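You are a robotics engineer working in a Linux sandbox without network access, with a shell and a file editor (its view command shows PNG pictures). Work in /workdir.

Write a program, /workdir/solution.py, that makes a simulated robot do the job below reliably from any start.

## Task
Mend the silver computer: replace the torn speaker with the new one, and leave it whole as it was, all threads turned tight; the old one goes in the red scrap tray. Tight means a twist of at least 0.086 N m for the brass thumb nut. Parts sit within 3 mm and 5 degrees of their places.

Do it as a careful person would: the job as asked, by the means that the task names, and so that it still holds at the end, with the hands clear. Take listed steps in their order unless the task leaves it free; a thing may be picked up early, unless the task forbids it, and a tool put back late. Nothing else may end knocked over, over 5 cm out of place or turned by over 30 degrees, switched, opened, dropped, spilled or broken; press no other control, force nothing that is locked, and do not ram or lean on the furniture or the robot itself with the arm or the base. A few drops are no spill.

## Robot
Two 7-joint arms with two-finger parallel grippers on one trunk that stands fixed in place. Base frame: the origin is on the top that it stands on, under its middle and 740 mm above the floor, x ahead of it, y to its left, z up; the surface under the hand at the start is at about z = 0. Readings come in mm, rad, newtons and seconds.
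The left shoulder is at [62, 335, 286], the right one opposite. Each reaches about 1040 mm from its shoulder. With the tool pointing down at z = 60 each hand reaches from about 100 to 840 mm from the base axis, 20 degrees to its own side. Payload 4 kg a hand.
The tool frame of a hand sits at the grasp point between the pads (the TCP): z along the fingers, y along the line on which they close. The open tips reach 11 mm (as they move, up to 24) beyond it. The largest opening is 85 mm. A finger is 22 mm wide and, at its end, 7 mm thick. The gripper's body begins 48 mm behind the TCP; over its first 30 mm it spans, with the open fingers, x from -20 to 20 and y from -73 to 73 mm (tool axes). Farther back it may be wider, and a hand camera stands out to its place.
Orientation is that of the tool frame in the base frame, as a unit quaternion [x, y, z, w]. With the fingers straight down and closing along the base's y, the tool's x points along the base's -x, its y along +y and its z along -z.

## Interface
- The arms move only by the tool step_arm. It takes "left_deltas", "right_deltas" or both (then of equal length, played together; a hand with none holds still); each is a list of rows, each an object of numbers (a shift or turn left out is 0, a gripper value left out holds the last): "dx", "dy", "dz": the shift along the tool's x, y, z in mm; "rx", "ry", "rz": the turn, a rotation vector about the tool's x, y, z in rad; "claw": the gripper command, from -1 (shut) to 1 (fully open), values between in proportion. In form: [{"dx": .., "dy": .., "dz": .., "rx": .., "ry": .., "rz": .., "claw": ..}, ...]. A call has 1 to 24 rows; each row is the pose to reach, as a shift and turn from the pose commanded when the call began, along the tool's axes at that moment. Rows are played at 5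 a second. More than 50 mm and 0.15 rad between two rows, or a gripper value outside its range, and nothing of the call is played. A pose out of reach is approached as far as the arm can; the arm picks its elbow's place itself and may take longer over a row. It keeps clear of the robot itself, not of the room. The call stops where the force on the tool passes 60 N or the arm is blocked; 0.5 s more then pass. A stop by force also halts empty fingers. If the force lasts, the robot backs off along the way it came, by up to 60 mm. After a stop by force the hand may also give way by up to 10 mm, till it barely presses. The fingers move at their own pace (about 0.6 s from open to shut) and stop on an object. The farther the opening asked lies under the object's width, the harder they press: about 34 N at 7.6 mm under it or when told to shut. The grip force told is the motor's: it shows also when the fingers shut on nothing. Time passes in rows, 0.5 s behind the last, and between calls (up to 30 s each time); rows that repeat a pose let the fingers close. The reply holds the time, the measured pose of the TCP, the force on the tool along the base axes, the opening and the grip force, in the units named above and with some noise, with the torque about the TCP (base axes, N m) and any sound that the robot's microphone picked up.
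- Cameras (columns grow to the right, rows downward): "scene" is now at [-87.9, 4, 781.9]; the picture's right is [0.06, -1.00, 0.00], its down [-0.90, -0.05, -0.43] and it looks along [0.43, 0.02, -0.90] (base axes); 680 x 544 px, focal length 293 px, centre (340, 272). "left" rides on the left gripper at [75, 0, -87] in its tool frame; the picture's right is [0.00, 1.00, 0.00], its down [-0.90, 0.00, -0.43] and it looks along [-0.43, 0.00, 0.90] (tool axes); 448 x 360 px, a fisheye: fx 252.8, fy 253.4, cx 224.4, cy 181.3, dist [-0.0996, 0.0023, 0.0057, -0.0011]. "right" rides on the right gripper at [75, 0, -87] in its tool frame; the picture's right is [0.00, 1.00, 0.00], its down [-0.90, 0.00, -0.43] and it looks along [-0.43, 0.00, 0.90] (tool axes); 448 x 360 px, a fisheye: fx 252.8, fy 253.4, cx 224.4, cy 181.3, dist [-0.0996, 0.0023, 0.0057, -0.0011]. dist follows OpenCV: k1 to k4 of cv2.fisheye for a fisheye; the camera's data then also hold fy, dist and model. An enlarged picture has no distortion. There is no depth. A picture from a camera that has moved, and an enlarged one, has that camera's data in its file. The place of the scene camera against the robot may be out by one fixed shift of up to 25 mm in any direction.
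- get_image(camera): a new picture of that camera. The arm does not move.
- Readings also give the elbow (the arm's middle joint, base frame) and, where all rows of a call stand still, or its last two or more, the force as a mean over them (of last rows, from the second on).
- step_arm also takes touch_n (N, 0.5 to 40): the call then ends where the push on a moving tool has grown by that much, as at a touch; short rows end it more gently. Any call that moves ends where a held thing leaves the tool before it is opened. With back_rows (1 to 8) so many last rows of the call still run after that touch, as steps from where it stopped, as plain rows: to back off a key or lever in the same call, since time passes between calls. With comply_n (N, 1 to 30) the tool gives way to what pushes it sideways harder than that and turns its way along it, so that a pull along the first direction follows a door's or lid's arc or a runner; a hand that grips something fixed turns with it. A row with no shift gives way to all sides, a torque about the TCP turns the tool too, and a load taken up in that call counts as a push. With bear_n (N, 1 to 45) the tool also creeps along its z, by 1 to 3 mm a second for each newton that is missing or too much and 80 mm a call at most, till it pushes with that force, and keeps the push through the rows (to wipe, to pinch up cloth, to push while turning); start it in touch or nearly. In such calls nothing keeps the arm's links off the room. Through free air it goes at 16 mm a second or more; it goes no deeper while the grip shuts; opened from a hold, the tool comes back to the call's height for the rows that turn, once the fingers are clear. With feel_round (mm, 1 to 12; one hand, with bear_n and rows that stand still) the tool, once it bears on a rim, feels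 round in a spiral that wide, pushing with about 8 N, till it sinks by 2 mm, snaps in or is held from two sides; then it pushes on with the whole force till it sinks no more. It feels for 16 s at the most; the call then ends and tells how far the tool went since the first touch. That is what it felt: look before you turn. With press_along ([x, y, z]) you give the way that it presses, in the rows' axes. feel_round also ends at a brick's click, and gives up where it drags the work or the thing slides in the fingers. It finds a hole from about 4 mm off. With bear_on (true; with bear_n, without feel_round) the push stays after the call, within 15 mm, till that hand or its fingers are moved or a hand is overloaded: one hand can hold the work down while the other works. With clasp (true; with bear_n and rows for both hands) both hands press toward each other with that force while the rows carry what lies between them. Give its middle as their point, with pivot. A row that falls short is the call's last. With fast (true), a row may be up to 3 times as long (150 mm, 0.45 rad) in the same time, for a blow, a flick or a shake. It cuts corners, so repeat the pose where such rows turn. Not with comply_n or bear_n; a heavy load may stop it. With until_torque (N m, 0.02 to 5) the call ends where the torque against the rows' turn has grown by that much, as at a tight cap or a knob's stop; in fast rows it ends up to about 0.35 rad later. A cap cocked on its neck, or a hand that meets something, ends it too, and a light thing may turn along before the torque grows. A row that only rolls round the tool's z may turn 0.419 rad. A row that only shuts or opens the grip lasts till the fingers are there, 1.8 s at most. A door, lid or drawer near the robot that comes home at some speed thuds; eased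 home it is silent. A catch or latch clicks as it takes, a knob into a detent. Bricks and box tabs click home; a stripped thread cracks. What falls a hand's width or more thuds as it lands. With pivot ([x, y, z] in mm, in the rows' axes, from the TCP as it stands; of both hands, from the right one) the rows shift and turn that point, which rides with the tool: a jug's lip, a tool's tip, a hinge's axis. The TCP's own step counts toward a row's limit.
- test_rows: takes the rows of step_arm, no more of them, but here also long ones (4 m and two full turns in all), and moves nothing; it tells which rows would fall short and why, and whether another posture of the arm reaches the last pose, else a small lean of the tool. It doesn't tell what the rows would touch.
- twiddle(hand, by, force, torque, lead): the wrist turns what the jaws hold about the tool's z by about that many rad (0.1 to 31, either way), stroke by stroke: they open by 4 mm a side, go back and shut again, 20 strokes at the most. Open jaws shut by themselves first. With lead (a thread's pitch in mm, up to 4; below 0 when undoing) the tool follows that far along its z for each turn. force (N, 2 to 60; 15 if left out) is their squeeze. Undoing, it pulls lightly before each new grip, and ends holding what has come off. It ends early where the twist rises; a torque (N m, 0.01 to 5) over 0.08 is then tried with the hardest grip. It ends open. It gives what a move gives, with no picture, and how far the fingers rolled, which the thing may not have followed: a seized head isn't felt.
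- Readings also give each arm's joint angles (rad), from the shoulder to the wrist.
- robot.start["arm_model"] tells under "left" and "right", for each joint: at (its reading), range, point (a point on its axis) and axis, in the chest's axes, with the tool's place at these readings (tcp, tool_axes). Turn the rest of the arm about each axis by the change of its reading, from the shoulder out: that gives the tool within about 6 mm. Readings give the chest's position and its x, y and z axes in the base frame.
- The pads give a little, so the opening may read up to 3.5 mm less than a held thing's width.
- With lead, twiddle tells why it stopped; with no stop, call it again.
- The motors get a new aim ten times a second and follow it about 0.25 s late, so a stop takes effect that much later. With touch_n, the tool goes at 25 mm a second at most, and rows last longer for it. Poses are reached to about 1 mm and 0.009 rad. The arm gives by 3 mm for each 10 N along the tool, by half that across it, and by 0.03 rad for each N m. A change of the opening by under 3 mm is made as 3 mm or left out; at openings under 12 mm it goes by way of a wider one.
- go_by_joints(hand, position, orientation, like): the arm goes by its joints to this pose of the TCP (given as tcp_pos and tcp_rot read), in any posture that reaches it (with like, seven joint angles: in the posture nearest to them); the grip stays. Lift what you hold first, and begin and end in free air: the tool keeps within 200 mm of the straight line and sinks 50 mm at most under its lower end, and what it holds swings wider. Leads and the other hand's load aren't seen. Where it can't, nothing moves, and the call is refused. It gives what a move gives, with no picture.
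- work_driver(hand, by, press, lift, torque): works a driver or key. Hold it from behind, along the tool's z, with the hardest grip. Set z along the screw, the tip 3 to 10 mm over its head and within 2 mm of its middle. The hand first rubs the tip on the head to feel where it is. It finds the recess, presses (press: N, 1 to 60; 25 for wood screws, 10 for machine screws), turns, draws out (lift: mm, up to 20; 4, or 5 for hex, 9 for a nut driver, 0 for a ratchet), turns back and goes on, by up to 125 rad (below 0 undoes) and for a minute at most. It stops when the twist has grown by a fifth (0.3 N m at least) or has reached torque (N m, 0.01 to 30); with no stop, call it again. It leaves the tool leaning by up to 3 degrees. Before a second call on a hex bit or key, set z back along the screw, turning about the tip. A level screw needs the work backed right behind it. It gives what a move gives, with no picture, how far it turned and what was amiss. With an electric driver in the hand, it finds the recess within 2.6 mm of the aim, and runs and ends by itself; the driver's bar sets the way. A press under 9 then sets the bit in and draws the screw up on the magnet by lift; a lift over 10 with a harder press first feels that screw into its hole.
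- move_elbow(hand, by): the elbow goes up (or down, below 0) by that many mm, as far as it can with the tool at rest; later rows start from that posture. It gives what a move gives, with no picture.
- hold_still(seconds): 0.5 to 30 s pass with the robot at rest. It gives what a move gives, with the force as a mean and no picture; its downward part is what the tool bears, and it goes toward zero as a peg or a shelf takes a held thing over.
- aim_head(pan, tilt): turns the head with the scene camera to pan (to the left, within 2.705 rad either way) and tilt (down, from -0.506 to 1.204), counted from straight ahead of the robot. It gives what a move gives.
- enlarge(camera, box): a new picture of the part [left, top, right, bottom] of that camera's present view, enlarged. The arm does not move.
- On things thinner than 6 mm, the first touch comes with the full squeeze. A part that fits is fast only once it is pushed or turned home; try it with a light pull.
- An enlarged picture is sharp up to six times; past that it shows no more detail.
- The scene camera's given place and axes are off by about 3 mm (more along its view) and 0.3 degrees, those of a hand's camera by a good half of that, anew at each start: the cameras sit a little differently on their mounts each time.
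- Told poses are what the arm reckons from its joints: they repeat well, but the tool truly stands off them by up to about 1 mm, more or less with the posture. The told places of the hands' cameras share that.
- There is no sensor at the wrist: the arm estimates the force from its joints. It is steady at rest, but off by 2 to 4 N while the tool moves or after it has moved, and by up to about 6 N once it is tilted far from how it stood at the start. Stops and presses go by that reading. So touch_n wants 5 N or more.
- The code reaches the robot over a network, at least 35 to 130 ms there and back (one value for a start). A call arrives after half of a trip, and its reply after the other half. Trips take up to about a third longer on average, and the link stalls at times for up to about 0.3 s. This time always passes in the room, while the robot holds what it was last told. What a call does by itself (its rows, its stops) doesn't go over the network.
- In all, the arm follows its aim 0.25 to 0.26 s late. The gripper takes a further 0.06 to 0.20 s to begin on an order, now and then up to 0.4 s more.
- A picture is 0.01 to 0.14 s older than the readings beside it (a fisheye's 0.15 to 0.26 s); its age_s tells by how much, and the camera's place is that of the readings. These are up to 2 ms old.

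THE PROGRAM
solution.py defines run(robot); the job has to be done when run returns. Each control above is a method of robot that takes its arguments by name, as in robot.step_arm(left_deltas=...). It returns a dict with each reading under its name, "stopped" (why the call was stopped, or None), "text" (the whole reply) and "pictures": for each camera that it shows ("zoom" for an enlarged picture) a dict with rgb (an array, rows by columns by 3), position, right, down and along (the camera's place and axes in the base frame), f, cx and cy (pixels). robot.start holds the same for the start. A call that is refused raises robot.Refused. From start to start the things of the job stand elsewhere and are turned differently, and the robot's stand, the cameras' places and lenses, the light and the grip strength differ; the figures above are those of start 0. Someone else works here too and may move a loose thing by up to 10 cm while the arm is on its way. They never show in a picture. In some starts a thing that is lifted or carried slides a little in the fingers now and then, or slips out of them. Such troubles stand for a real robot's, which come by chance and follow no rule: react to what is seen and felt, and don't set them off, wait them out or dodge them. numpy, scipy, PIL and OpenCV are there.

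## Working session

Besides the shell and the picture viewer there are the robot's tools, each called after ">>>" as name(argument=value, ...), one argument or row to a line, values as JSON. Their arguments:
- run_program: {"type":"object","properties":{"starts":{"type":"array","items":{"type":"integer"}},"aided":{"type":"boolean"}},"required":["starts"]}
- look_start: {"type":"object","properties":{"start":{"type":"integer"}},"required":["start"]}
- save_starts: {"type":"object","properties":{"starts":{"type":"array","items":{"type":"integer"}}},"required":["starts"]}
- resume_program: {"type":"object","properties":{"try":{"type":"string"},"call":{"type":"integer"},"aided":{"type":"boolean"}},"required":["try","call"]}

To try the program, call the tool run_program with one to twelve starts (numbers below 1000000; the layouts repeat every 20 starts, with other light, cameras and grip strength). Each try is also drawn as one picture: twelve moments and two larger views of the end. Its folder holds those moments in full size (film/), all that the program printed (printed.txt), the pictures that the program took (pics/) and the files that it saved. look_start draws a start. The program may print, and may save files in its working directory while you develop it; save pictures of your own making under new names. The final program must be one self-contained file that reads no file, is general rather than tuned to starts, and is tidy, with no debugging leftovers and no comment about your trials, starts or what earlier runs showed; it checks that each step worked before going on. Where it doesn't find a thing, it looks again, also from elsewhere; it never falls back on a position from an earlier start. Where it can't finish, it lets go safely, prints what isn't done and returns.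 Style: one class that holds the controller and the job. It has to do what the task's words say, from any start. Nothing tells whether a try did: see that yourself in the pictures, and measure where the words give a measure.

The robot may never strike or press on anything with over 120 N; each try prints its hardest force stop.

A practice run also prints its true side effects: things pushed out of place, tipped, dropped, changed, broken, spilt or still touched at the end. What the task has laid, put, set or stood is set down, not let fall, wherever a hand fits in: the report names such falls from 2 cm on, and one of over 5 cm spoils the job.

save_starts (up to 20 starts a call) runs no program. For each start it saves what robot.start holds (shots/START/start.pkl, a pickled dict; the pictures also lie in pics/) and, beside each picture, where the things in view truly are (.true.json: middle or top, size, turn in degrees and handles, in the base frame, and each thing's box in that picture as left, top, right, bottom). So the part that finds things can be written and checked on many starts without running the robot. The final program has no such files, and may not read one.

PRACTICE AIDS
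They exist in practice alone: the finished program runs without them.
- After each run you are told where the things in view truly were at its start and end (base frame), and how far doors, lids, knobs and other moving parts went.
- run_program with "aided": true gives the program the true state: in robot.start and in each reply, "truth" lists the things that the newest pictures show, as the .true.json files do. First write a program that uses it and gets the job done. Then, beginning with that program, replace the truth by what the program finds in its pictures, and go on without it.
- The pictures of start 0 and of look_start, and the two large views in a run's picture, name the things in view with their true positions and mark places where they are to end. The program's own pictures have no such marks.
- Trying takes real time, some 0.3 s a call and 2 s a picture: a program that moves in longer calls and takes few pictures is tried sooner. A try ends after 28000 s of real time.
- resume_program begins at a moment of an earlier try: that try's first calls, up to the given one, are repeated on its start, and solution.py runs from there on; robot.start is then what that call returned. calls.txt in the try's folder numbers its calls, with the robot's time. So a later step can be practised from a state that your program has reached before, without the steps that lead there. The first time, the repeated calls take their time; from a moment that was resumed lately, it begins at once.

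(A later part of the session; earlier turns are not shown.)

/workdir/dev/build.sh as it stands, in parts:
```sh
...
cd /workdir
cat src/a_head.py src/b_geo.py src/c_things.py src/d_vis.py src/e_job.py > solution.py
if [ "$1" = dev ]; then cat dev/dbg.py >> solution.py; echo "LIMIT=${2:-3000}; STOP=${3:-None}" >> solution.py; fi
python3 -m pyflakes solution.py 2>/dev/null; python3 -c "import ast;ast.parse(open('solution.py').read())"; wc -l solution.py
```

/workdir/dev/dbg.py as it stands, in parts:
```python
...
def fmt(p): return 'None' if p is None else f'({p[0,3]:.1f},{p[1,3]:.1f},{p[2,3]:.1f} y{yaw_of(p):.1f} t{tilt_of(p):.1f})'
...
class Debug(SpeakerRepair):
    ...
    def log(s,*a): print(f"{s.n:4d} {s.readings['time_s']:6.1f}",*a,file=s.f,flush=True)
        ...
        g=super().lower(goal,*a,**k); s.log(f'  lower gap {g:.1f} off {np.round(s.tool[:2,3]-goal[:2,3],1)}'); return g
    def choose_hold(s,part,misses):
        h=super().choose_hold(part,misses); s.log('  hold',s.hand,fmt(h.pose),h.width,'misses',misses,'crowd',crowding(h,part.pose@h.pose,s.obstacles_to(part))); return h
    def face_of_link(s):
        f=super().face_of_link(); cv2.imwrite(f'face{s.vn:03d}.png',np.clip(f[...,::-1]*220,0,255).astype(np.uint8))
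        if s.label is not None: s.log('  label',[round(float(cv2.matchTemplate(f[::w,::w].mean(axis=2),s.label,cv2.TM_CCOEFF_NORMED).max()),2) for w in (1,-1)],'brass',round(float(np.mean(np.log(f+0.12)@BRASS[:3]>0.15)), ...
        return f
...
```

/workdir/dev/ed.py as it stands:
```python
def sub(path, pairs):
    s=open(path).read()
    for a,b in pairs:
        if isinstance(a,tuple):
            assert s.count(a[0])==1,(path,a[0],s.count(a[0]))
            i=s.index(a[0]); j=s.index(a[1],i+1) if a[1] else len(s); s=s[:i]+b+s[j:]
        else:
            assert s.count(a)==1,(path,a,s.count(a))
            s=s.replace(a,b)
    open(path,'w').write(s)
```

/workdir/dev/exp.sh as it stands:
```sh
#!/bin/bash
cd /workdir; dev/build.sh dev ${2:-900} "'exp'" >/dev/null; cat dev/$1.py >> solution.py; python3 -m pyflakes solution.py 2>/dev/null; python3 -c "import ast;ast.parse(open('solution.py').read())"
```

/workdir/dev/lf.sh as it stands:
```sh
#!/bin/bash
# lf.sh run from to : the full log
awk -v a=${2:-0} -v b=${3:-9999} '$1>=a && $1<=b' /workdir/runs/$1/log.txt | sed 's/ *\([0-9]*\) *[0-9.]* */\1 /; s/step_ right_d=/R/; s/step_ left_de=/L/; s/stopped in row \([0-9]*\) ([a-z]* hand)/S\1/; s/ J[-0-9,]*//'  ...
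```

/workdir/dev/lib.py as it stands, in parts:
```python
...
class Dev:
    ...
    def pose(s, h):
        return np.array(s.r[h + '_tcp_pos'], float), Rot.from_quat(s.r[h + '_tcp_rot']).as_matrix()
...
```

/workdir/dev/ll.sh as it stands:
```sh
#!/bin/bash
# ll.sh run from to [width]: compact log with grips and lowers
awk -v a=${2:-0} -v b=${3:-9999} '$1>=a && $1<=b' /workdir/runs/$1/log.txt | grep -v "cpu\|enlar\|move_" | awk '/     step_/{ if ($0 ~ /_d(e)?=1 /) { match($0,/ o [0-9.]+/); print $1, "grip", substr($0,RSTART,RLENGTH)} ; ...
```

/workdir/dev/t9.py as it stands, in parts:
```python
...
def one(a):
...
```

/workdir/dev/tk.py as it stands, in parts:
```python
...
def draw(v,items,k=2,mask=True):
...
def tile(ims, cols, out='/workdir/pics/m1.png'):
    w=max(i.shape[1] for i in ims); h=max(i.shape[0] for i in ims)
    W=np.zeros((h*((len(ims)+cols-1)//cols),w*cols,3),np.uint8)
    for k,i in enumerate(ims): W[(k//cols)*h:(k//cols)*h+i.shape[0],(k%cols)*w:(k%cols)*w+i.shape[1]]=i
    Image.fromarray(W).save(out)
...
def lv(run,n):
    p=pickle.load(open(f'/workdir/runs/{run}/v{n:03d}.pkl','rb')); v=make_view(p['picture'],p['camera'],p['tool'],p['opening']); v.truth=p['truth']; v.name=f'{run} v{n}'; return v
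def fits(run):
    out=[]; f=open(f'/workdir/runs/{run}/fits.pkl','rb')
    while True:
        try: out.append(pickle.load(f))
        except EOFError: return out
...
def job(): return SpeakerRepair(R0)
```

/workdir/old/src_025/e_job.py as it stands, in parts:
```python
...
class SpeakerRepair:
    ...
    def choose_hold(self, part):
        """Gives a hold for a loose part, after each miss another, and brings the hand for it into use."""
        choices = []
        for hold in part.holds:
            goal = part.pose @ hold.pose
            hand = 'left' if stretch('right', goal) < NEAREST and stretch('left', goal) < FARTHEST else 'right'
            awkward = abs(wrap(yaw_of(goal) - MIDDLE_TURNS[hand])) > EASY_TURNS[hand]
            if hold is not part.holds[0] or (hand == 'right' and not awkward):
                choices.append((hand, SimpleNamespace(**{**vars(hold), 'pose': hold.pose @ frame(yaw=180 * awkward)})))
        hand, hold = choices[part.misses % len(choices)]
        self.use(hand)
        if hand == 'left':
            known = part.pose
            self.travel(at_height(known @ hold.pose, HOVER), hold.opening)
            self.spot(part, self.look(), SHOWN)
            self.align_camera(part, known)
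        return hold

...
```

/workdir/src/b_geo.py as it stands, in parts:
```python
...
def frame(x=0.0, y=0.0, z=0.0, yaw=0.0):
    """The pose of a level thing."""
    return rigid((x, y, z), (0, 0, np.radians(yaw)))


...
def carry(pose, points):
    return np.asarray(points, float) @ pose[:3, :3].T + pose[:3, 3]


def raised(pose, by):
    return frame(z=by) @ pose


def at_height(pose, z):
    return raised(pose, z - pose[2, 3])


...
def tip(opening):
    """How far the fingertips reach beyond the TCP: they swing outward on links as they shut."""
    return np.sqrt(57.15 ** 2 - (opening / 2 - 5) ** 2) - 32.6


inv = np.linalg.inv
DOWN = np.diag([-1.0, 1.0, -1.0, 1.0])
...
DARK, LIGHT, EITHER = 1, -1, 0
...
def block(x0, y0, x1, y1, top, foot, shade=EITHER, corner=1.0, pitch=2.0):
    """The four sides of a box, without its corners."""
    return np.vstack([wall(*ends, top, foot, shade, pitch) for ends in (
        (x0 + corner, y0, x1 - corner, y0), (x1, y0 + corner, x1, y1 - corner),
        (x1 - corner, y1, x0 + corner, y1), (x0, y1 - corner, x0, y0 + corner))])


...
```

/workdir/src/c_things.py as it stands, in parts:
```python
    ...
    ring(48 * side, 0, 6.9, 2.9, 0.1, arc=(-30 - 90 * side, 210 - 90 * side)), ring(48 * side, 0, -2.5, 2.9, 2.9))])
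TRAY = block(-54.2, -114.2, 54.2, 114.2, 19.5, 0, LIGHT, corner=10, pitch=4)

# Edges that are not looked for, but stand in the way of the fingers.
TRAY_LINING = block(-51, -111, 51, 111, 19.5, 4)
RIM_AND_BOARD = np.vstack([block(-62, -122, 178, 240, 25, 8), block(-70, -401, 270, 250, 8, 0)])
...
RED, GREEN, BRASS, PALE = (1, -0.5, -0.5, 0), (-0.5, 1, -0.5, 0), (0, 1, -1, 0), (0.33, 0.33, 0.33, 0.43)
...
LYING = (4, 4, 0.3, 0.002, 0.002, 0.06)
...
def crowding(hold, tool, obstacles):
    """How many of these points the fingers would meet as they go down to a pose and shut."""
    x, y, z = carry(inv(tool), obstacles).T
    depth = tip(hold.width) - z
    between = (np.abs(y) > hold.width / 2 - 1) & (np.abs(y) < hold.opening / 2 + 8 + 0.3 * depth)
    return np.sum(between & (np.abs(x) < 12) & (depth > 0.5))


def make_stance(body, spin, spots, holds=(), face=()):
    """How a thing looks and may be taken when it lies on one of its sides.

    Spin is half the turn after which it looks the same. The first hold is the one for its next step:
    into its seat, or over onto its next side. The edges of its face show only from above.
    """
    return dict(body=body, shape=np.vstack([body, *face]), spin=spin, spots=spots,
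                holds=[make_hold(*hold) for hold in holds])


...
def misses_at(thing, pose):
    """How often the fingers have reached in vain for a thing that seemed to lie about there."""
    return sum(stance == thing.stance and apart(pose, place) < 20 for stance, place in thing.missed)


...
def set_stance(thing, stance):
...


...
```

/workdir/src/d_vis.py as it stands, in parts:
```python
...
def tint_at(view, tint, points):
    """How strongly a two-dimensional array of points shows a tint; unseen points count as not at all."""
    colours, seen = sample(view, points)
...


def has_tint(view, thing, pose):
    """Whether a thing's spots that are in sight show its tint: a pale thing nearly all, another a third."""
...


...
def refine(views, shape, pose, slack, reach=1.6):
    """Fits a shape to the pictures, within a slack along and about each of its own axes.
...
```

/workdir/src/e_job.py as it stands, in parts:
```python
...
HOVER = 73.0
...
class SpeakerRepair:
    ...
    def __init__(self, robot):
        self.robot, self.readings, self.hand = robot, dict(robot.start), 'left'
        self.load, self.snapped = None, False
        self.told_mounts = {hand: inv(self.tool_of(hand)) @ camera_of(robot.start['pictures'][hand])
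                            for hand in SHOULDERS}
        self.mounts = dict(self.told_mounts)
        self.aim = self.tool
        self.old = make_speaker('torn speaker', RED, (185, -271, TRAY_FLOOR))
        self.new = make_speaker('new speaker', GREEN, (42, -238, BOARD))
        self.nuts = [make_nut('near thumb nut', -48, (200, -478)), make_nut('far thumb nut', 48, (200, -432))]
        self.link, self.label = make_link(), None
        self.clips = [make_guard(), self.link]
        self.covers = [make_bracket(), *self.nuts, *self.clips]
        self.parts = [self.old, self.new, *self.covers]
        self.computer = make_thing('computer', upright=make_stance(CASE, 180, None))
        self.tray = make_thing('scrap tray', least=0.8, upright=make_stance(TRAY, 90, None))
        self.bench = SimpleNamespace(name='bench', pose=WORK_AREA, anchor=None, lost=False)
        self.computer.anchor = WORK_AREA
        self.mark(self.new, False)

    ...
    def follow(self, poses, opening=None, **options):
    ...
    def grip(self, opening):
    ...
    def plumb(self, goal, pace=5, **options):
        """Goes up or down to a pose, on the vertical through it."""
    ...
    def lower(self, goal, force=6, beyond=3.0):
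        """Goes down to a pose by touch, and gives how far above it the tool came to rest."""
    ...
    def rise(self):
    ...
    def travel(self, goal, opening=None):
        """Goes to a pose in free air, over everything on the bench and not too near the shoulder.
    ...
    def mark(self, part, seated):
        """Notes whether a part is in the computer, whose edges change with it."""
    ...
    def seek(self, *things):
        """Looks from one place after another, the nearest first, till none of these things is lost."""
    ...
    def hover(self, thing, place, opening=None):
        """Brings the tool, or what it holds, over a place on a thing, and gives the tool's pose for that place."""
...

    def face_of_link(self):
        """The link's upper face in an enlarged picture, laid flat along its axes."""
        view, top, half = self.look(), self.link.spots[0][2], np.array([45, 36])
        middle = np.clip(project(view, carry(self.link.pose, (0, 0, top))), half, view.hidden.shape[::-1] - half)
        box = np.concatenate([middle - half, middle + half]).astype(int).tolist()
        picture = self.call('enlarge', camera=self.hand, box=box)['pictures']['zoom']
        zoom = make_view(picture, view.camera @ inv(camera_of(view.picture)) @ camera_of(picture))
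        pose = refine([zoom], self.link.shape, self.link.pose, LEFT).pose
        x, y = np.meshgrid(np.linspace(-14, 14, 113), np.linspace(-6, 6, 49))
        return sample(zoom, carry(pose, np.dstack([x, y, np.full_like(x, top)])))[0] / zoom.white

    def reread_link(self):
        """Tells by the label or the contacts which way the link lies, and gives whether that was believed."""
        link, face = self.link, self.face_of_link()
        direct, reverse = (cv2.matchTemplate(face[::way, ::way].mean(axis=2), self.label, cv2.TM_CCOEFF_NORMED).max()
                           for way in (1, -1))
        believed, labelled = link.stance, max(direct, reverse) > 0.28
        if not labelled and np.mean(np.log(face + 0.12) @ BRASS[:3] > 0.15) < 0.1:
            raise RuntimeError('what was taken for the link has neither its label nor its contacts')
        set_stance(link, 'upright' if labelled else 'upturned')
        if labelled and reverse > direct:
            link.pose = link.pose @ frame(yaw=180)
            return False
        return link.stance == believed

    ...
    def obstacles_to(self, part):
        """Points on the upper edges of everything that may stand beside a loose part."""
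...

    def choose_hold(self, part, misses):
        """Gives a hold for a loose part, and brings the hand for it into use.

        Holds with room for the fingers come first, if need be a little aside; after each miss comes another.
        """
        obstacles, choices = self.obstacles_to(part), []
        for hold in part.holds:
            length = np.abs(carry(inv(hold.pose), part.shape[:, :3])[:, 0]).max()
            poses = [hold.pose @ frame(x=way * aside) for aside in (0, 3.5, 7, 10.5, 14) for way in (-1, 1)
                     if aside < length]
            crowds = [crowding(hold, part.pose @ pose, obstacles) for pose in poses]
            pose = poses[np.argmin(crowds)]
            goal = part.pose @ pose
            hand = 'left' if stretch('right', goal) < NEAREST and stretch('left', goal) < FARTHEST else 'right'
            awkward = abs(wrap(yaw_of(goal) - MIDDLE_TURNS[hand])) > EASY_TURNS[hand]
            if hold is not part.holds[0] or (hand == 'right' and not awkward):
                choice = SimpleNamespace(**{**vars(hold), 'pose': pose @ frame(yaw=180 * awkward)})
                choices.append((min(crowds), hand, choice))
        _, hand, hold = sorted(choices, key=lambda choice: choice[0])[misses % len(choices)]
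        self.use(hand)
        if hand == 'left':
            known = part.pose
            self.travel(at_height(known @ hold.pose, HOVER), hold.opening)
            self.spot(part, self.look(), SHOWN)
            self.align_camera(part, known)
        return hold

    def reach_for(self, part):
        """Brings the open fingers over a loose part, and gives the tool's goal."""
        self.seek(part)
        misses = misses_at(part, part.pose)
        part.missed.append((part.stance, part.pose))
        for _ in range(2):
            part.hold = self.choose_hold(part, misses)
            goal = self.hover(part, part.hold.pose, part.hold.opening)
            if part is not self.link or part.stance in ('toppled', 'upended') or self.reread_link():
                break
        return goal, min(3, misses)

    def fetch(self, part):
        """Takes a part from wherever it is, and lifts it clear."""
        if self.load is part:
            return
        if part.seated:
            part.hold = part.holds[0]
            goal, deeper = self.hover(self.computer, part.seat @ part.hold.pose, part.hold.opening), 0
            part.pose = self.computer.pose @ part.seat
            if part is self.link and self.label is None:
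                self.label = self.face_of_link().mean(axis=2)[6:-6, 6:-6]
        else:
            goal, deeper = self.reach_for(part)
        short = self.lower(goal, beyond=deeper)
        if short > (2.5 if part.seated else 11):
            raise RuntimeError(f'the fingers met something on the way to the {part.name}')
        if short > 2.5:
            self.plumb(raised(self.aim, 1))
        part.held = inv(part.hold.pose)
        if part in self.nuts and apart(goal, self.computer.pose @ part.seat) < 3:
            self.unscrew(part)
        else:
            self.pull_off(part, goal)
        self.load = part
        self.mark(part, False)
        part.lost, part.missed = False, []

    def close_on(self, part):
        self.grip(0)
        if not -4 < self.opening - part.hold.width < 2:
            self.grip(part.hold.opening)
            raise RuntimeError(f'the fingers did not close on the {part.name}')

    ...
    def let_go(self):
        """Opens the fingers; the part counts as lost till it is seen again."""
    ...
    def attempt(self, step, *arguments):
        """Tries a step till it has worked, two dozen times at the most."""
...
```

```bash
cd /workdir && python3 - <<'E'
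exec(open('dev/ed.py').read())
sub('src/c_things.py',[
("TRAY = block(-54.2, -114.2, 54.2, 114.2, 19.5, 0, LIGHT","TRAY = block(-55, -115, 55, 115, 19.5, 1.5, LIGHT"),
("TRAY_LINING = block(-51, -111, 51, 111, 19.5, 4)","TRAY_LINING = block(-52, -112, 52, 112, 19.5, 4)"),
('''def make_stance(''','''def way_out(part, obstacles):
    """The shortest free, straight shift that brings a part to where there is room to take it, if there is one."""
    def overlap(pose):
        points = carry(inv(pose), obstacles)
        inside = np.abs(points[:, :2]) < np.abs(part.shape[:, :2]).max(axis=0) - 1.5
        return np.sum(inside.all(axis=1) & (points[:, 2] > 2))

    ways = [frame(yaw=yaw)[:2, 0] for yaw in np.arange(0, 360, 22.5)]
    for length in range(3, 120, 3):
        ways = [way for way in ways if overlap(frame(*length * way) @ part.pose) <= overlap(part.pose)]
        for way in ways:
            if not all(crowding(hold, frame(*length * way) @ part.pose @ hold.pose, obstacles) for hold in part.holds):
                return (length + 6) * way


def make_stance('''),
])
sub('src/e_job.py',[
("least=0.8, upright","least=0.65, upright"),
("""        if not labelled and np.mean(np.log(face + 0.12) @ BRASS[:3] > 0.15) < 0.1:
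""","""        yellow = np.log(face + 0.12) @ BRASS[:3]
        if not labelled and np.mean(yellow > np.median(yellow) + 0.15) < 0.1:
"""),
("""        Holds with room for the fingers come first, if need be a little aside; after each miss comes another.
""","""        Each hold moves aside to where the fingers have most room. After each miss it is another one.
"""),
("""        _, hand, hold = sorted(choices, key=lambda choice: choice[0])[misses % len(choices)]
""","""        choices = [choice for choice in choices if not choice[0]] or sorted(choices, key=lambda choice: choice[0])
        _, hand, hold = choices[misses % len(choices)]
"""),
(("    def reach_for(self, part):","    def fetch(self, part):"),'''    def drag(self, part, shift, obstacles):
        """Slides a part along under the shut fingertips."""
        middle, shut = carry(part.pose, np.mean(part.spots, axis=0)), SimpleNamespace(width=0, opening=0)
        tops = [frame(x, y, tip(0)) @ frame(*middle, yaw) @ DOWN for x in (0, -3, 3, -6, 6) for y in (0, -3, 3, -6, 6)
                for yaw in (180, -90 if self.hand == 'right' else 90)]
        top = min(tops, key=lambda pose: sum(crowding(shut, frame(*way) @ pose, obstacles) for way in (0 * shift, shift)))
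        self.travel(at_height(top, HOVER), 0)
        if abs(self.lower(top, beyond=5)) < 4.5:
            shares = np.linspace(0, 1, int(np.linalg.norm(shift) / 6) + 2)
            self.follow([frame(*share * shift, -2) @ self.aim for share in shares])
        self.rise()

    def reach_for(self, part):
        """Brings the open fingers over a loose part, and gives the tool's goal and how often it was missed there.

        One that lies too close to something else is dragged clear instead.
        """
        self.tray.lost |= bool(part.missed)
        self.seek(part, self.tray)
        misses, obstacles = misses_at(part, part.pose), self.obstacles_to(part)
        part.missed.append((part.stance, part.pose))
        for _ in range(2):
            part.hold = self.choose_hold(part, misses, obstacles)
            goal = self.hover(part, part.hold.pose, part.hold.opening)
            if part is not self.link or part.stance in ('toppled', 'upended') or self.reread_link():
                break
        shift = way_out(part, obstacles) if crowding(part.hold, goal, obstacles) and misses % 2 == 0 else None
        if shift is not None:
            self.drag(part, shift, obstacles)
            raise RuntimeError(f'the {part.name} had to be dragged clear')
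        return goal, misses

'''),
("    def choose_hold(self, part, misses):","    def choose_hold(self, part, misses, obstacles):"),
("        obstacles, choices = self.obstacles_to(part), []\n","        choices = []\n"),
("goal, deeper = self.hover(self.computer, part.seat @ part.hold.pose, part.hold.opening), 0","goal, misses = self.hover(self.computer, part.seat @ part.hold.pose, part.hold.opening), 0"),
("goal, deeper = self.reach_for(part)","goal, misses = self.reach_for(part)"),
("self.lower(goal, beyond=deeper)","self.lower(goal, beyond=min(3, misses))"),
("""            self.plumb(raised(self.aim, 1))
        part.held = inv""","""            narrow = max(0, part.hold.width - 8)
            self.plumb(raised(self.aim, 0.7 + tip(narrow) - tip(part.hold.opening)))
            self.close_on(part, narrow)
        part.held = inv"""),
("""    def close_on(self, part):
        self.grip(0)
""","""    def close_on(self, part, opening=0):
        self.grip(opening)
"""),
])
sub('dev/dbg.py',[
(("    def choose_hold(s,part,misses):","    def face_of_link"),'''    def choose_hold(s,part,misses,o):
        h=super().choose_hold(part,misses,o); s.log('  hold',s.hand,fmt(h.pose),h.width,'misses',misses,'crowd',crowding(h,part.pose@h.pose,o)); return h
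    def drag(s,part,shift,o):
        s.log('  DRAG',shift.round()); super().drag(part,shift,o)
'''),
("round(float(np.mean(np.log(f+0.12)@BRASS[:3]>0.15)),2)","round(float(np.mean((lambda y:y>np.median(y)+0.15)(np.log(f+0.12)@BRASS[:3]))),2)"),
])
E
cat > dev/t12.py <<'E'
exec(open('/workdir/dev/tk.py').read())
j=job(); j.use=lambda h:None
def setup(x,y):
    j.computer.pose=j.bench.pose=frame(x,y); j.tray.pose=j.bench.pose@frame(185,-271,8)
    for p in j.parts[1:]: j.mark(p,False); p.pose=j.bench.pose@p.park
    j.mark(j.covers[0],True)
def show(n,st,pose):
    set_stance(n,st); n.pose=pose; o=j.obstacles_to(n); t=time.time(); w=way_out(n,o)
    print(n.name,[(fmt(h.pose),int(crowding(h,n.pose@h.pose,o))) for h in [j.choose_hold(n,k,o) for k in range(1)]],w,round(time.time()-t,2))
setup(251,130); show(j.link,'toppled',frame(367,-6,8,-33))
setup(251,130); show(j.nuts[1],'toppled',frame(290.4,108.6,14.5,-89))
setup(251,130); show(j.nuts[1],'toppled',frame(376.3,-65,8,-89))
setup(251,130); show(j.clips[0],'upright',frame(415,-93.6,12,-3))
setup(201,80); show(j.link,'upturned',frame(333,-57,8,-17))
setup(201,80); show(j.nuts[0],'upright',frame(386+44,-191+104,12,0))
E
python3 dev/t12.py; awk 'length>120{print FILENAME": "FNR}' src/*
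```

```text
link [('(14.00,0.00,32.54 yaw -180.00 tilt 0.00)', 1)] [ -5.74025149 -13.85819299] 0.02
far thumb nut [('(0.00,0.00,30.55 yaw -180.00 tilt 0.00)', 2)] [6.36396103 6.36396103] 0.01
far thumb nut [('(0.00,0.00,30.55 yaw -180.00 tilt 0.00)', 18)] [-13.85819299   5.74025149] 0.02
guard [('(0.00,-39.00,26.54 yaw -90.00 tilt 0.00)', 17)] [18.  0.] 0.02
link [('(-0.00,3.50,26.52 yaw -90.00 tilt 0.00)', 8)] [-24.94474738 -10.33245267] 0.05
near thumb nut [('(2.47,-2.47,27.51 yaw -45.00 tilt 0.00)', 7)] [-19.40147018  -8.03635208] 0.02
src/e_job.py: 451
```

```bash
cd /workdir && python3 - <<'E'
exec(open('dev/ed.py').read())
sub('src/e_job.py',[
("""        top = min(tops, key=lambda pose: sum(crowding(shut, frame(*way) @ pose, obstacles) for way in (0 * shift, shift)))
""","""        top = min(tops, key=lambda pose: sum(crowding(shut, end, obstacles) for end in (pose, frame(*shift) @ pose)))
""")])
E
cat > dev/e17.py <<'E'

def exp(d):
    link,guard,nut=d.clips[1],d.clips[0],d.nuts[1]
    fails=[0]
    def go(step,*a):
        fails[0]=0
        def counted(*b):
            try: step(*b)
            except (RuntimeError,d.robot.Refused):
                fails[0]+=1
                if fails[0]>8: raise SystemExit
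                raise
        counted.__name__=step.__name__
        if not d.attempt(counted,*a): raise SystemExit
    def put(part,x,y,yaw):
        def plant(part):
            d.fetch(part); r=d.rng.uniform
            g=d.hover(d.bench,frame(x+r(-1,1),y+r(-1,1),28.5,yaw+r(-4,4))); d.plumb(g,touch_n=8); d.let_go(); part.fallen=True; d.rise()
        go(plant,part); go(d.take_off,part)
    go(d.survey); go(d.seek,d.tray,d.new)
    put(link,150+d.rng.uniform(0,20),-139,d.rng.choice([-15,10]))
    put(guard,185-52+31,-230,0)
    put(nut,121,-200,0)
    put(nut,185+42,-271+102,0)
    put(link,185-52+18,-271+102,0)
    go(d.clear_hands); print('finished')
E
dev/exp.sh e17 2400; awk 'length>120{print FILENAME": "FNR}' src/*
```

```text
(no output)
```

>>> run_program(
  starts=[83,86,92,98],
  aided=true,
)

```text
start 83: the program ran to its end; ended at 586 s after 264 calls; force stops 0; side effects: none; picture: runs/028_start83/film.png
truly, at the start (base frame, mm): new speaker middle [212.0, -72.0, 14.0], turned -125.0 degrees; speaker bracket middle [251.0, 180.0, 30.0], turned -90.0 degrees; brass thumb nut middle [203.0, 180.0, 33.0], turned -90.0 degrees; brass thumb nut middle [299.0, 180.0, 33.0], turned -90.0 degrees; green speaker guard middle [266.0, 111.0, 23.0], turned -90.0 degrees; white speaker link middle [287.0, 233.0, 30.0], turned -90.0 degrees; torn speaker middle [253.0, 165.0, 20.0], turned -90.0 degrees; red scrap tray top [436.0, -91.0, 12.0], turned -90.0 degrees; red scrap tray middle [436.0, -91.0, 18.0], turned -90.0 degrees; speaker leaflet middle [629.0, 231.0, 133.0], turned -90.0 degrees; silver computer middle [309.0, 239.0, 22.0], turned -90.0 degrees; repair work board middle [351.0, 209.0, 4.0], turned -90.0 degrees
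truly, at the end (base frame, mm): new speaker middle [213.0, -72.0, 14.0], turned -125.0 degrees; speaker bracket middle [251.0, 181.0, 31.0], turned -90.0 degrees; brass thumb nut middle [203.0, 180.0, 33.0], turned -90.0 degrees; brass thumb nut middle [449.0, -252.0, 5.0], turned -159.0 degrees; green speaker guard middle [584.0, -232.0, 6.0], turned -90.0 degrees; white speaker link middle [503.0, -252.0, 4.0], turned -90.0 degrees; torn speaker middle [253.0, 165.0, 20.0], turned -90.0 degrees; red scrap tray top [436.0, -91.0, 12.0], turned -90.0 degrees; red scrap tray middle [436.0, -91.0, 18.0], turned -90.0 degrees; purple cloth middle [375.0, 760.0, 14.0], its own corners [[258.0, 811.0, 12.0], [280.0, 701.0, 1.0], [426.0, 662.0, 1.0], [464.0, 871.0, 1.0]], 34% lying open; silver computer middle [309.0, 239.0, 22.0], turned -90.0 degrees
Trouble: the link slipped out of the fingers.
Trouble: the guard had to be dragged clear.
Trouble: the far thumb nut is not where it was.
Trouble: the link had to be dragged clear.
finished
calls 264 real 643

start 86: the program ran to its end; ended at 369 s after 112 calls; force stops 0; side effects: none; picture: runs/028_start86/film.png
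truly, at the start (base frame, mm): new speaker middle [198.0, -134.0, 14.0], turned -71.0 degrees; speaker bracket middle [251.0, 130.0, 30.0], turned -90.0 degrees; brass thumb nut middle [203.0, 130.0, 33.0], turned -90.0 degrees; brass thumb nut middle [299.0, 130.0, 33.0], turned -90.0 degrees; green speaker guard middle [266.0, 61.0, 23.0], turned -90.0 degrees; white speaker link middle [287.0, 183.0, 30.0], turned -90.0 degrees; torn speaker middle [253.0, 115.0, 20.0], turned -90.0 degrees; red scrap tray top [436.0, -141.0, 12.0], turned -90.0 degrees; speaker leaflet middle [617.0, 170.0, 133.0], turned -90.0 degrees; red scrap tray middle [436.0, -141.0, 18.0], turned -90.0 degrees; silver computer middle [309.0, 189.0, 22.0], turned -90.0 degrees; repair work board middle [351.0, 159.0, 4.0], turned -90.0 degrees
truly, at the end (base frame, mm): new speaker middle [198.0, -134.0, 14.0], turned -71.0 degrees; speaker bracket middle [251.0, 130.0, 30.0], turned -90.0 degrees; brass thumb nut middle [203.0, 130.0, 33.0], turned -90.0 degrees; brass thumb nut middle [299.0, 130.0, 33.0], turned -90.0 degrees; green speaker guard middle [266.0, 61.0, 23.0], turned -90.0 degrees; white speaker link middle [432.0, -14.0, 24.0], turned -86.0 degrees; torn speaker middle [253.0, 115.0, 20.0], turned -90.0 degrees; red scrap tray top [436.0, -141.0, 12.0], turned -90.0 degrees; repair work board middle [351.0, 159.0, 4.0], turned -90.0 degrees; red scrap tray middle [436.0, -141.0, 18.0], turned -90.0 degrees; silver computer middle [309.0, 189.0, 22.0], turned -90.0 degrees; speaker leaflet middle [617.0, 170.0, 133.0], turned -90.0 degrees; purple cloth middle [375.0, 710.0, 14.0], its own corners [[257.0, 761.0, 12.0], [280.0, 652.0, 1.0], [426.0, 612.0, 1.0],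 [464.0, 821.0, 1.0]], 34% lying open
Trouble: the link had to be dragged clear.
Trouble: the link is not where it was.
Trouble: the link is not where it was.
Trouble: the link is not where it was.
Trouble: the link is not where it was.
Trouble: the link is not where it was.
Trouble: the link is not where it was.
Trouble: what was taken for the link has neither its label nor its contacts.
calls 112 real 453

start 92: the program ran to its end; ended at 831 s after 342 calls; force stops 0; side effects: none; picture: runs/028_start92/film.png
truly, at the start (base frame, mm): new speaker middle [151.0, -143.0, 14.0], turned 62.0 degrees; speaker bracket middle [201.0, 130.0, 30.0], turned -90.0 degrees; brass thumb nut middle [153.0, 130.0, 33.0], turned -90.0 degrees; brass thumb nut middle [249.0, 130.0, 33.0], turned -90.0 degrees; green speaker guard middle [216.0, 61.0, 23.0], turned -90.0 degrees; white speaker link middle [237.0, 183.0, 30.0], turned -90.0 degrees; torn speaker middle [203.0, 115.0, 20.0], turned -90.0 degrees; red scrap tray top [386.0, -141.0, 12.0], turned -90.0 degrees; red scrap tray middle [386.0, -141.0, 18.0], turned -90.0 degrees; speaker leaflet middle [567.0, 170.0, 133.0], turned -90.0 degrees; silver computer middle [259.0, 189.0, 22.0], turned -90.0 degrees; repair work board middle [301.0, 159.0, 4.0], turned -90.0 degrees
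truly, at the end (base frame, mm): new speaker middle [151.0, -143.0, 14.0], turned 62.0 degrees; speaker bracket middle [201.0, 131.0, 31.0], turned -90.0 degrees; brass thumb nut middle [153.0, 130.0, 33.0], turned -90.0 degrees; brass thumb nut middle [402.0, -302.0, 5.0], turned -157.0 degrees; green speaker guard middle [536.0, -280.0, 6.0], turned -90.0 degrees; white speaker link middle [351.0, -53.0, 16.0], turned -91.0 degrees; torn speaker middle [203.0, 115.0, 20.0], turned -90.0 degrees; red scrap tray top [387.0, -140.0, 12.0], turned -90.0 degrees; repair work board middle [301.0, 159.0, 4.0], turned -90.0 degrees; red scrap tray middle [387.0, -140.0, 18.0], turned -90.0 degrees; silver computer middle [259.0, 189.0, 22.0], turned -90.0 degrees; speaker leaflet middle [567.0, 170.0, 133.0], turned -90.0 degrees; purple cloth middle [325.0, 710.0, 14.0], its own corners [[208.0, 761.0, 12.0], [230.0, 651.0, 1.0], [376.0, 612.0, 1.0], [414.0, 821.0, 1.0]], 34% lying open
Trouble: the link had to be dragged clear.
Trouble: the guard had to be dragged clear.
Trouble: the far thumb nut had to be dragged clear.
Trouble: the fingers did not close on the far thumb nut.
Trouble: the far thumb nut had to be dragged clear.
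Trouble: the link is not where it was.
Trouble: what was taken for the link has neither its label nor its contacts.
Trouble: the fingers met something on the way to the link.
Trouble: the link had to be dragged clear.
Trouble: what was taken for the link has neither its label nor its contacts.
Trouble: the fingers met something on the way to the link.
Trouble: the link had to be dragged clear.
Trouble: what was taken for the link has neither its label nor its contacts.
calls 342 real 947

start 98: the program ran to its end; ended at 633 s after 293 calls; force stops 0; side effects: none; picture: runs/028_start98/film.png
truly, at the start (base frame, mm): new speaker middle [172.0, -198.0, 14.0], turned 78.0 degrees; speaker bracket middle [201.0, 80.0, 30.0], turned -90.0 degrees; brass thumb nut middle [153.0, 80.0, 33.0], turned -90.0 degrees; brass thumb nut middle [249.0, 80.0, 33.0], turned -90.0 degrees; green speaker guard middle [216.0, 11.0, 23.0], turned -90.0 degrees; white speaker link middle [237.0, 133.0, 30.0], turned -90.0 degrees; torn speaker middle [203.0, 65.0, 20.0], turned -90.0 degrees; red scrap tray top [386.0, -191.0, 12.0], turned -90.0 degrees; speaker leaflet middle [574.0, 117.0, 133.0], turned -90.0 degrees; repair work board middle [301.0, 109.0, 4.0], turned -90.0 degrees; silver computer middle [259.0, 139.0, 22.0], turned -90.0 degrees; red scrap tray middle [386.0, -191.0, 18.0], turned -90.0 degrees
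truly, at the end (base frame, mm): new speaker middle [172.0, -198.0, 14.0], turned 78.0 degrees; speaker bracket middle [200.0, 81.0, 31.0], turned -90.0 degrees; brass thumb nut middle [153.0, 80.0, 33.0], turned -90.0 degrees; brass thumb nut middle [401.0, -352.0, 5.0], turned -158.0 degrees; green speaker guard middle [537.0, -330.0, 6.0], turned -90.0 degrees; white speaker link middle [456.0, -351.0, 4.0], turned -90.0 degrees; torn speaker middle [203.0, 65.0, 20.0], turned -90.0 degrees; red scrap tray top [386.0, -191.0, 12.0], turned -90.0 degrees; red scrap tray middle [386.0, -191.0, 18.0], turned -90.0 degrees; purple cloth middle [325.0, 660.0, 14.0], its own corners [[207.0, 711.0, 12.0], [230.0, 602.0, 1.0], [376.0, 562.0, 1.0], [414.0, 771.0, 1.0]], 34% lying open; speaker leaflet middle [574.0, 117.0, 133.0], turned -90.0 degrees
Trouble: the guard had to be dragged clear.
Trouble: the far thumb nut had to be dragged clear.
Trouble: the far thumb nut had to be dragged clear.
Trouble: the fingers did not close on the far thumb nut.
Trouble: the far thumb nut had to be dragged clear.
Trouble: the link had to be dragged clear.
finished
calls 293 real 682
```

```bash
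cd /workdir && dev/ll.sh 028_start86 22 112 | grep -v "scrap tray\|grip\|in hand" | head -34; echo; dev/ll.sh 028_start92 250 342 | grep -v "scrap tray\|grip\|in hand"| head -36; echo; for r in 83 92 98; do grep -A14 DRAG runs/028_start$r/log.txt | grep "DRAG\|lower\|sight [lgf]" | cut -c1-110; grep -B2 DRAG runs/028_start$r/log.txt | grep spot | cut -c1-80; done | head -50
```

```text
22 v6 sight new speaker (197.5,-133.8,7.9 y18.0 t0.0) 1.00 0.96 T(198.0,-134.0) tilt 0 ERR -0.5 0.2 -0.1 -1.0
22 ===== plant link real 39
24 v7 spot computer (250.2,130.7,0.2 y-0.1 t0.0) 0.46 0.84 T(251.0,130.0) tilt 0 ERR -0.8 0.7 0.2 -0.1
28   lower gap -1.1 off [0.2 0. ]
33 v9 load link (409.3,-9.3,47.5 y-12.3 t2.7) 0.69 0.95 T(410.0,-10.0) tilt 0 ERR -0.8 0.5 -0.5 -0.3
37 ===== take_off link real 58
41 v11 sight link (409.4,-10.0,7.7 y-11.9 t0.0) 1.00 0.95 T(410.0,-10.0) tilt 0 ERR -0.6 -0.0 -0.3 0.1
41   hold right (0.0,0.0,26.5 y-90.0 t0.0) 31.6 misses 0 crowd 3
43 v12 spot link (409.4,-9.6,7.7 y-12.1 t0.0) 1.00 1.00 T(410.0,-10.0) tilt 0 ERR -0.6 0.4 -0.3 -0.1
45   label [0.87, 0.5] brass 0.0
45   DRAG [57.  0.]
48   lower gap -0.6 off [0.8 0.5]
50 !!!!! ('the link had to be dragged clear')
54 v15 sight link (374.2,23.8,17.0 y-90.1 t2.1) 1.00 0.90 T(432.0,-14.0) tilt 90 ERR -57.9 37.9 -3.0 85.9
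54   hold right (0.0,0.0,27.0 y0.0 t0.0) 15.8 misses 0 crowd 0
56 v16 spot link NOT FOUND T(432.0,-14.0) tilt 90 ERR -57.9 37.9 -3.0 85.9
56 !!!!! ('the link is not where it was')
60 v18 sight link UPENDED (431.3,-13.8,7.7 y-86.2 t0.0) 1.00 0.85 T(432.0,-14.0) tilt 90 ERR -0.7 0.2 -12.3 89.8
60   hold right (-3.5,-0.0,34.5 y-180.0 t0.0) 8.2 misses 0 crowd 0
63 v19 spot link UPENDED NOT FOUND T(432.0,-14.0) tilt 90 ERR -0.7 0.2 -12.3 89.8
63 !!!!! ('the link is not where it was')
68 v21 sight link (374.1,24.4,16.6 y-90.2 t0.4) 1.00 0.90 T(432.0,-14.0) tilt 90 ERR -57.9 38.4 -3.4 85.8
68   hold right (2.0,-0.0,27.0 y0.0 t0.0) 15.8 misses 1 crowd 0
70 v22 spot link NOT FOUND T(432.0,-14.0) tilt 90 ERR -57.9 38.4 -3.4 85.8
70 !!!!! ('the link is not where it was')
74 v24 sight link UPENDED (431.1,-13.9,7.7 y-85.7 t0.0) 1.00 0.91 T(432.0,-14.0) tilt 90 ERR -0.9 0.1 -12.3 -89.7
74   hold right (-3.5,-0.0,34.5 y-180.0 t0.0) 8.2 misses 1 crowd 0
77 v25 spot link UPENDED NOT FOUND T(432.0,-14.0) tilt 90 ERR -0.9 0.1 -12.3 -89.7
77 !!!!! ('the link is not where it was')
82 v27 sight link (373.9,24.2,15.5 y-90.4 t2.1) 1.00 0.82 T(432.0,-14.0) tilt 90 ERR -58.3 38.1 -4.5 85.6
82   hold right (-9.0,0.0,27.0 y0.0 t0.0) 15.8 misses 2 crowd 0
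84 v28 spot link NOT FOUND T(432.0,-14.0) tilt 90 ERR -58.3 38.1 -4.5 85.6
84 !!!!! ('the link is not where it was')
88 v30 sight link UPENDED (431.5,-13.6,7.8 y-86.8 t0.0) 1.00 0.86 T(432.0,-14.0) tilt 90 ERR -0.5 0.4 -12.2 89.2

251 v55 load link (353.0,-38.7,46.5 y-1.5 t1.0) 0.69 1.00 T(353.0,-39.0) tilt 0 ERR -0.0 0.2 -0.5 0.5
254 ===== take_off link real 627
258 v57 sight link (353.5,-38.5,11.9 y-1.2 t0.0) 1.00 0.92 T(353.0,-39.0) tilt 0 ERR 0.5 0.5 -0.1 0.8
258   hold right (-23.0,-0.0,27.0 y-180.0 t0.0) 15.8 misses 0 crowd 15
260 v58 spot link NOT FOUND T(353.0,-39.0) tilt 0 ERR 0.5 0.5 -0.1 0.8
260 !!!!! ('the link is not where it was')
264 v60 sight link (325.7,24.8,17.0 y90.1 t2.5) 1.00 0.97 T(353.0,-39.0) tilt 0 ERR -27.4 63.8 5.0 -87.9
264   hold right (0.0,0.0,27.0 y-180.0 t0.0) 15.8 misses 0 crowd 0
266 v61 spot link (326.2,23.0,14.7 y89.8 t2.4) 1.00 0.86 T(353.0,-39.0) tilt 0 ERR -26.9 62.0 2.7 -88.2
269   label [0.19, -0.02] brass 0.0
269 !!!!! ('what was taken for the link has neither its label nor its contacts')
273 v64 sight link (353.7,-38.6,11.8 y-1.5 t0.0) 1.00 0.93 T(353.0,-39.0) tilt 0 ERR 0.7 0.4 -0.2 0.5
273   hold right (0.0,-3.5,25.5 y-90.0 t0.0) 31.6 misses 1 crowd 17
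275 v65 spot link (353.7,-38.6,11.6 y-1.6 t0.0) 1.00 0.74 T(353.0,-39.0) tilt 0 ERR 0.7 0.4 -0.4 0.4
277   label [0.96, 0.49] brass 0.0
279   lower gap 12.3 off [ 0.3 -0.5]
279 !!!!! ('the fingers met something on the way to the link')
284 v68 sight link (353.5,-38.5,11.8 y-2.1 t0.0) 1.00 0.91 T(353.0,-39.0) tilt 0 ERR 0.5 0.5 -0.2 -0.1
284   hold right (-3.5,-0.0,27.0 y-180.0 t0.0) 15.8 misses 2 crowd 17
286 v69 spot link (354.0,-38.8,11.9 y-1.6 t0.0) 1.00 1.00 T(353.0,-39.0) tilt 0 ERR 1.0 0.2 -0.1 0.4
288   label [0.88, 0.47] brass 0.0
288   DRAG [ -0. -21.]
291   lower gap 1.4 off [0.4 0.6]
293 !!!!! ('the link had to be dragged clear')
297 v72 sight link (326.1,24.5,17.5 y-90.0 t4.3) 1.00 0.96 T(354.0,-43.0) tilt 0 ERR -28.2 67.7 5.5 -88.0
297   hold right (2.0,-0.0,27.0 y0.0 t0.0) 15.8 misses 1 crowd 0
299 v73 spot link (326.5,22.6,15.0 y-90.1 t4.0) 1.00 0.83 T(354.0,-43.0) tilt 0 ERR -27.7 65.7 3.0 -88.1
302   label [-0.02, 0.2] brass 0.0
302 !!!!! ('what was taken for the link has neither its label nor its contacts')
306 v76 sight link (353.7,-42.9,11.9 y-1.7 t0.0) 1.00 0.91 T(354.0,-43.0) tilt 0 ERR -0.3 0.1 -0.1 0.3
306   hold right (-5.5,0.0,27.0 y-180.0 t0.0) 15.8 misses 3 crowd 17
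308 v77 spot link (354.3,-43.4,11.8 y-1.4 t0.0) 1.00 1.00 T(354.0,-43.0) tilt 0 ERR 0.3 -0.4 -0.2 0.6
310   label [0.9, 0.5] brass 0.0
312   lower gap 12.7 off [-0.1 -0.1]
312 !!!!! ('the fingers met something on the way to the link')
317 v80 sight link (354.0,-43.0,11.8 y-1.6 t0.0) 1.00 0.89 T(354.0,-43.0) tilt 0 ERR 0.0 0.0 -0.2 0.4

  91  195.7   DRAG [21.  0.]
  94  203.1   lower gap 0.1 off [0.1 0.3]
 100  212.0 v26 sight guard (430.3,-50.4,12.1 y-1.0 t0.0) seen 1.00 match 0.94 TRUE (430.0,-51.0,12.0 y-1.0 t0
 237  524.0   DRAG [ -0. -21.]
 240  529.8   lower gap -0.4 off [ 0.5 -0.4]
 246  538.9 v55 sight link (401.9,-4.7,11.8 y3.4 t0.0) seen 1.00 match 0.91 TRUE (402.0,-5.0,12.0 y3.0 t0.0) t
  91  195.7 v24 spot guard (413.8,-50.7,12.3 y-1.4 t0.0) seen 1.00 match 0.94 TR
  45   91.8   DRAG [6. 6.]
  48  100.8   lower gap -0.4 off [ 0.3 -0.1]
  54  109.7 v15 sight link (365.0,-8.7,7.7 y13.1 t0.0) seen 1.00 match 0.99 TRUE (365.0,-9.0,8.0 y13.0 t0.0) t
  88  193.2   DRAG [18.  0.]
  91  200.9   lower gap 0.3 off [ 0.7 -0.2]
  97  209.8 v26 sight guard (379.7,-96.8,12.1 y3.0 t0.0) seen 1.00 match 0.98 TRUE (380.0,-97.0,12.0 y3.0 t0.0
 194  441.2   DRAG [-19.  -8.]
 197  450.4   lower gap 0.6 off [0.1 0. ]
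 203  459.3 v43 sight far thumb nut (420.3,-43.3,11.9 y0.1 t0.0) seen 1.00 match 0.85 TRUE (420.0,-44.0,12.0 y
 217  499.3   DRAG [-11.   5.]
 220  505.1   lower gap -0.2 off [0.2 0.2]
 226  513.8 v49 sight far thumb nut (413.4,-40.1,11.9 y-0.1 t0.0) seen 1.00 match 0.89 TRUE (413.0,-40.0,12.0 
 288  675.8   DRAG [ -0. -21.]
 291  681.2   lower gap 1.4 off [0.4 0.6]
 297  690.1 v72 sight link (326.1,24.5,17.5 y-90.0 t4.3) seen 1.00 match 0.96 TRUE (354.0,-43.0,12.0 y-2.0 t0.
 321  769.1   DRAG [ -6. -14.]
 324  777.5   lower gap -0.5 off [ 0.1 -0. ]
 330  786.3 v84 sight link (326.0,24.8,17.5 y-90.3 t3.3) seen 1.00 match 1.00 TRUE (351.0,-53.0,12.0 y-1.0 t0.
  88  193.2 v24 spot guard (364.9,-97.0,12.3 y2.9 t0.0) seen 1.00 match 0.93 TRU
 194  441.2 v41 spot far thumb nut (428.9,-39.3,11.9 y-0.0 t0.0) seen 1.00 match
 217  499.3 v47 spot far thumb nut (421.6,-43.5,11.8 y-0.0 t0.0) seen 1.00 match
  80  153.9   DRAG [15.  0.]
  83  161.3   lower gap 0.4 off [0.4 0.1]
  89  169.8 v22 sight guard (379.8,-147.8,12.1 y-3.1 t0.0) seen 1.00 match 0.91 TRUE (380.0,-149.0,12.0 y-3.0 
 156  333.9   DRAG [-8.  8.]
 159  341.4   lower gap 5.1 off [0.3 0.2]
 164  346.7 v32 sight far thumb nut (322.7,-119.7,7.8 y0.1 t0.0) seen 1.00 match 0.86 TRUE (323.0,-121.0,8.0 y
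 196  421.6   DRAG [-17.  -7.]
 199  428.3   lower gap 0.7 off [-0.6  0.2]
 205  435.3 v42 sight far thumb nut (420.3,-90.9,11.9 y0.1 t0.0) seen 1.00 match 0.88 TRUE (420.0,-92.0,12.0 y
 219  475.4   DRAG [-9.  0.]
 222  484.6   lower gap 0.0 off [-0.4  0.2]
 228  493.0 v48 sight far thumb nut (414.7,-91.0,11.7 y0.1 t0.0) seen 1.00 match 0.95 TRUE (415.0,-92.0,12.0 y
 266  571.6   DRAG [ -0. -18.]
 269  577.4   lower gap -0.1 off [0.3 0.8]
 275  586.3 v60 sight link (352.0,-106.4,11.7 y3.3 t0.0) seen 1.00 match 0.91 TRUE (352.0,-107.0,12.0 y4.0 t0.
  80  153.9 v20 spot guard (366.7,-147.0,12.2 y-3.0 t0.0) seen 1.00 match 0.79 T
 156  333.9 v30 spot far thumb nut (323.4,-120.1,7.8 y-0.1 t0.0) seen 1.00 match
 196  421.6 v40 spot far thumb nut (427.9,-88.1,11.8 y0.2 t0.0) seen 1.00 match 
 219  475.4 v46 spot far thumb nut (420.3,-91.2,11.8 y-0.1 t0.0) seen 1.00 match
```

```bash
cd /workdir && cat > dev/t13.py <<'E'
exec(open('/workdir/dev/tk.py').read())
ims=[]; j=job()
for run,n in (('028_start86',12),('028_start86',19),('028_start92',58)):
    v=lv(run,n); f=[f for f in fits(run) if f['n']==n and f['kind']=='spot'][0]; set_stance(j.link,f['stance'])
    r=refine([v],j.link.shape,f['before'],LYING,2.0); print(run,n,fmt(r.pose),r.seen,r.match,r.worst,has_tint(v,j.link,r.pose),tint_at(v,PALE,carry(r.pose,j.link.spots)[None]).round(2))
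    ims.append(draw(v,[(j.link.shape,r.pose)],3,True)[250:850,370:970])
tile(ims,3)
E
rm -f pics/m1.png; python3 dev/t13.py; dev/lf.sh 028_start86 45 51 150
```

```text
028_start86 12 (409.38,-9.56,7.74 yaw -12.07 tilt 0.01) 1.0 1.0 0.9736842105263157 True [[0.4  0.47 0.37 0.46 0.29 0.4  0.23 0.32 0.22 0.32]]
028_start86 19 (431.73,-14.68,7.66 yaw -88.43 tilt 0.02) 1.0 0.6538461538461539 0.6052631578947368 False [[0.05 0.19 0.03 0.19 0.05 0.16 0.11 0.2  0.16 0.19]]
028_start92 58 (354.06,-38.73,11.92 yaw -1.57 tilt 0.01) 1.0 0.9827586206896551 0.9210526315789473 False [[ 0.26 -0.16  0.43 -0.16  0.37 -0.23  0.3  -0.23  0.32 -0.22]]
45 enlar camera=right box=[177, 151, 267, 223] (408.6,-9.9,72.7 y-101.7 t0.3) F [0.3, -1.2, -1.4] o 37.3 sw-48 ey7 4.85 times; it has an f, cx and cy 
45 label [0.87, 0.5] brass 0.0
45 DRAG [57.  0.]
46 R13 (410.1,-9.2,72.5 y-180.0 t0.2) F [-0.4, -1.3, -1.3] o 0.0 sw-63 ey44 
47 R5 touch_n=8 (410.1,-9.5,52.4 y-180.0 t0.2) F [-1.3, -1.7, -1.9] o 0.0 sw-62 ey48 
48 R12 touch_n=6 (410.2,-9.1,39.7 y-180.0 t0.2) F [-1.8, -1.5, -1.0] o 0.0 sw-63 ey52 S12: TOUCH now lies on the row's line, as far along as the tool 
48 lower gap -0.6 off [0.8 0.5]
49 R11 (467.4,-9.3,37.5 y-180.0 t0.2) F [-2.3, -0.5, -1.1] o 0.0 sw-63 ey45 
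50 R8 touch_n=15 (466.4,-9.6,73.0 y180.0 t0.2) F [0.2, 0.0, -1.4] o 0.0 sw-63 ey39 
50 !!!!! RuntimeError('the link had to be dragged clear')
51 R15 (375.4,5.6,170.0 y-90.1 t0.2) F [-0.3, -1.3, -1.6] o 84.8 sw-45 ey-38 
```

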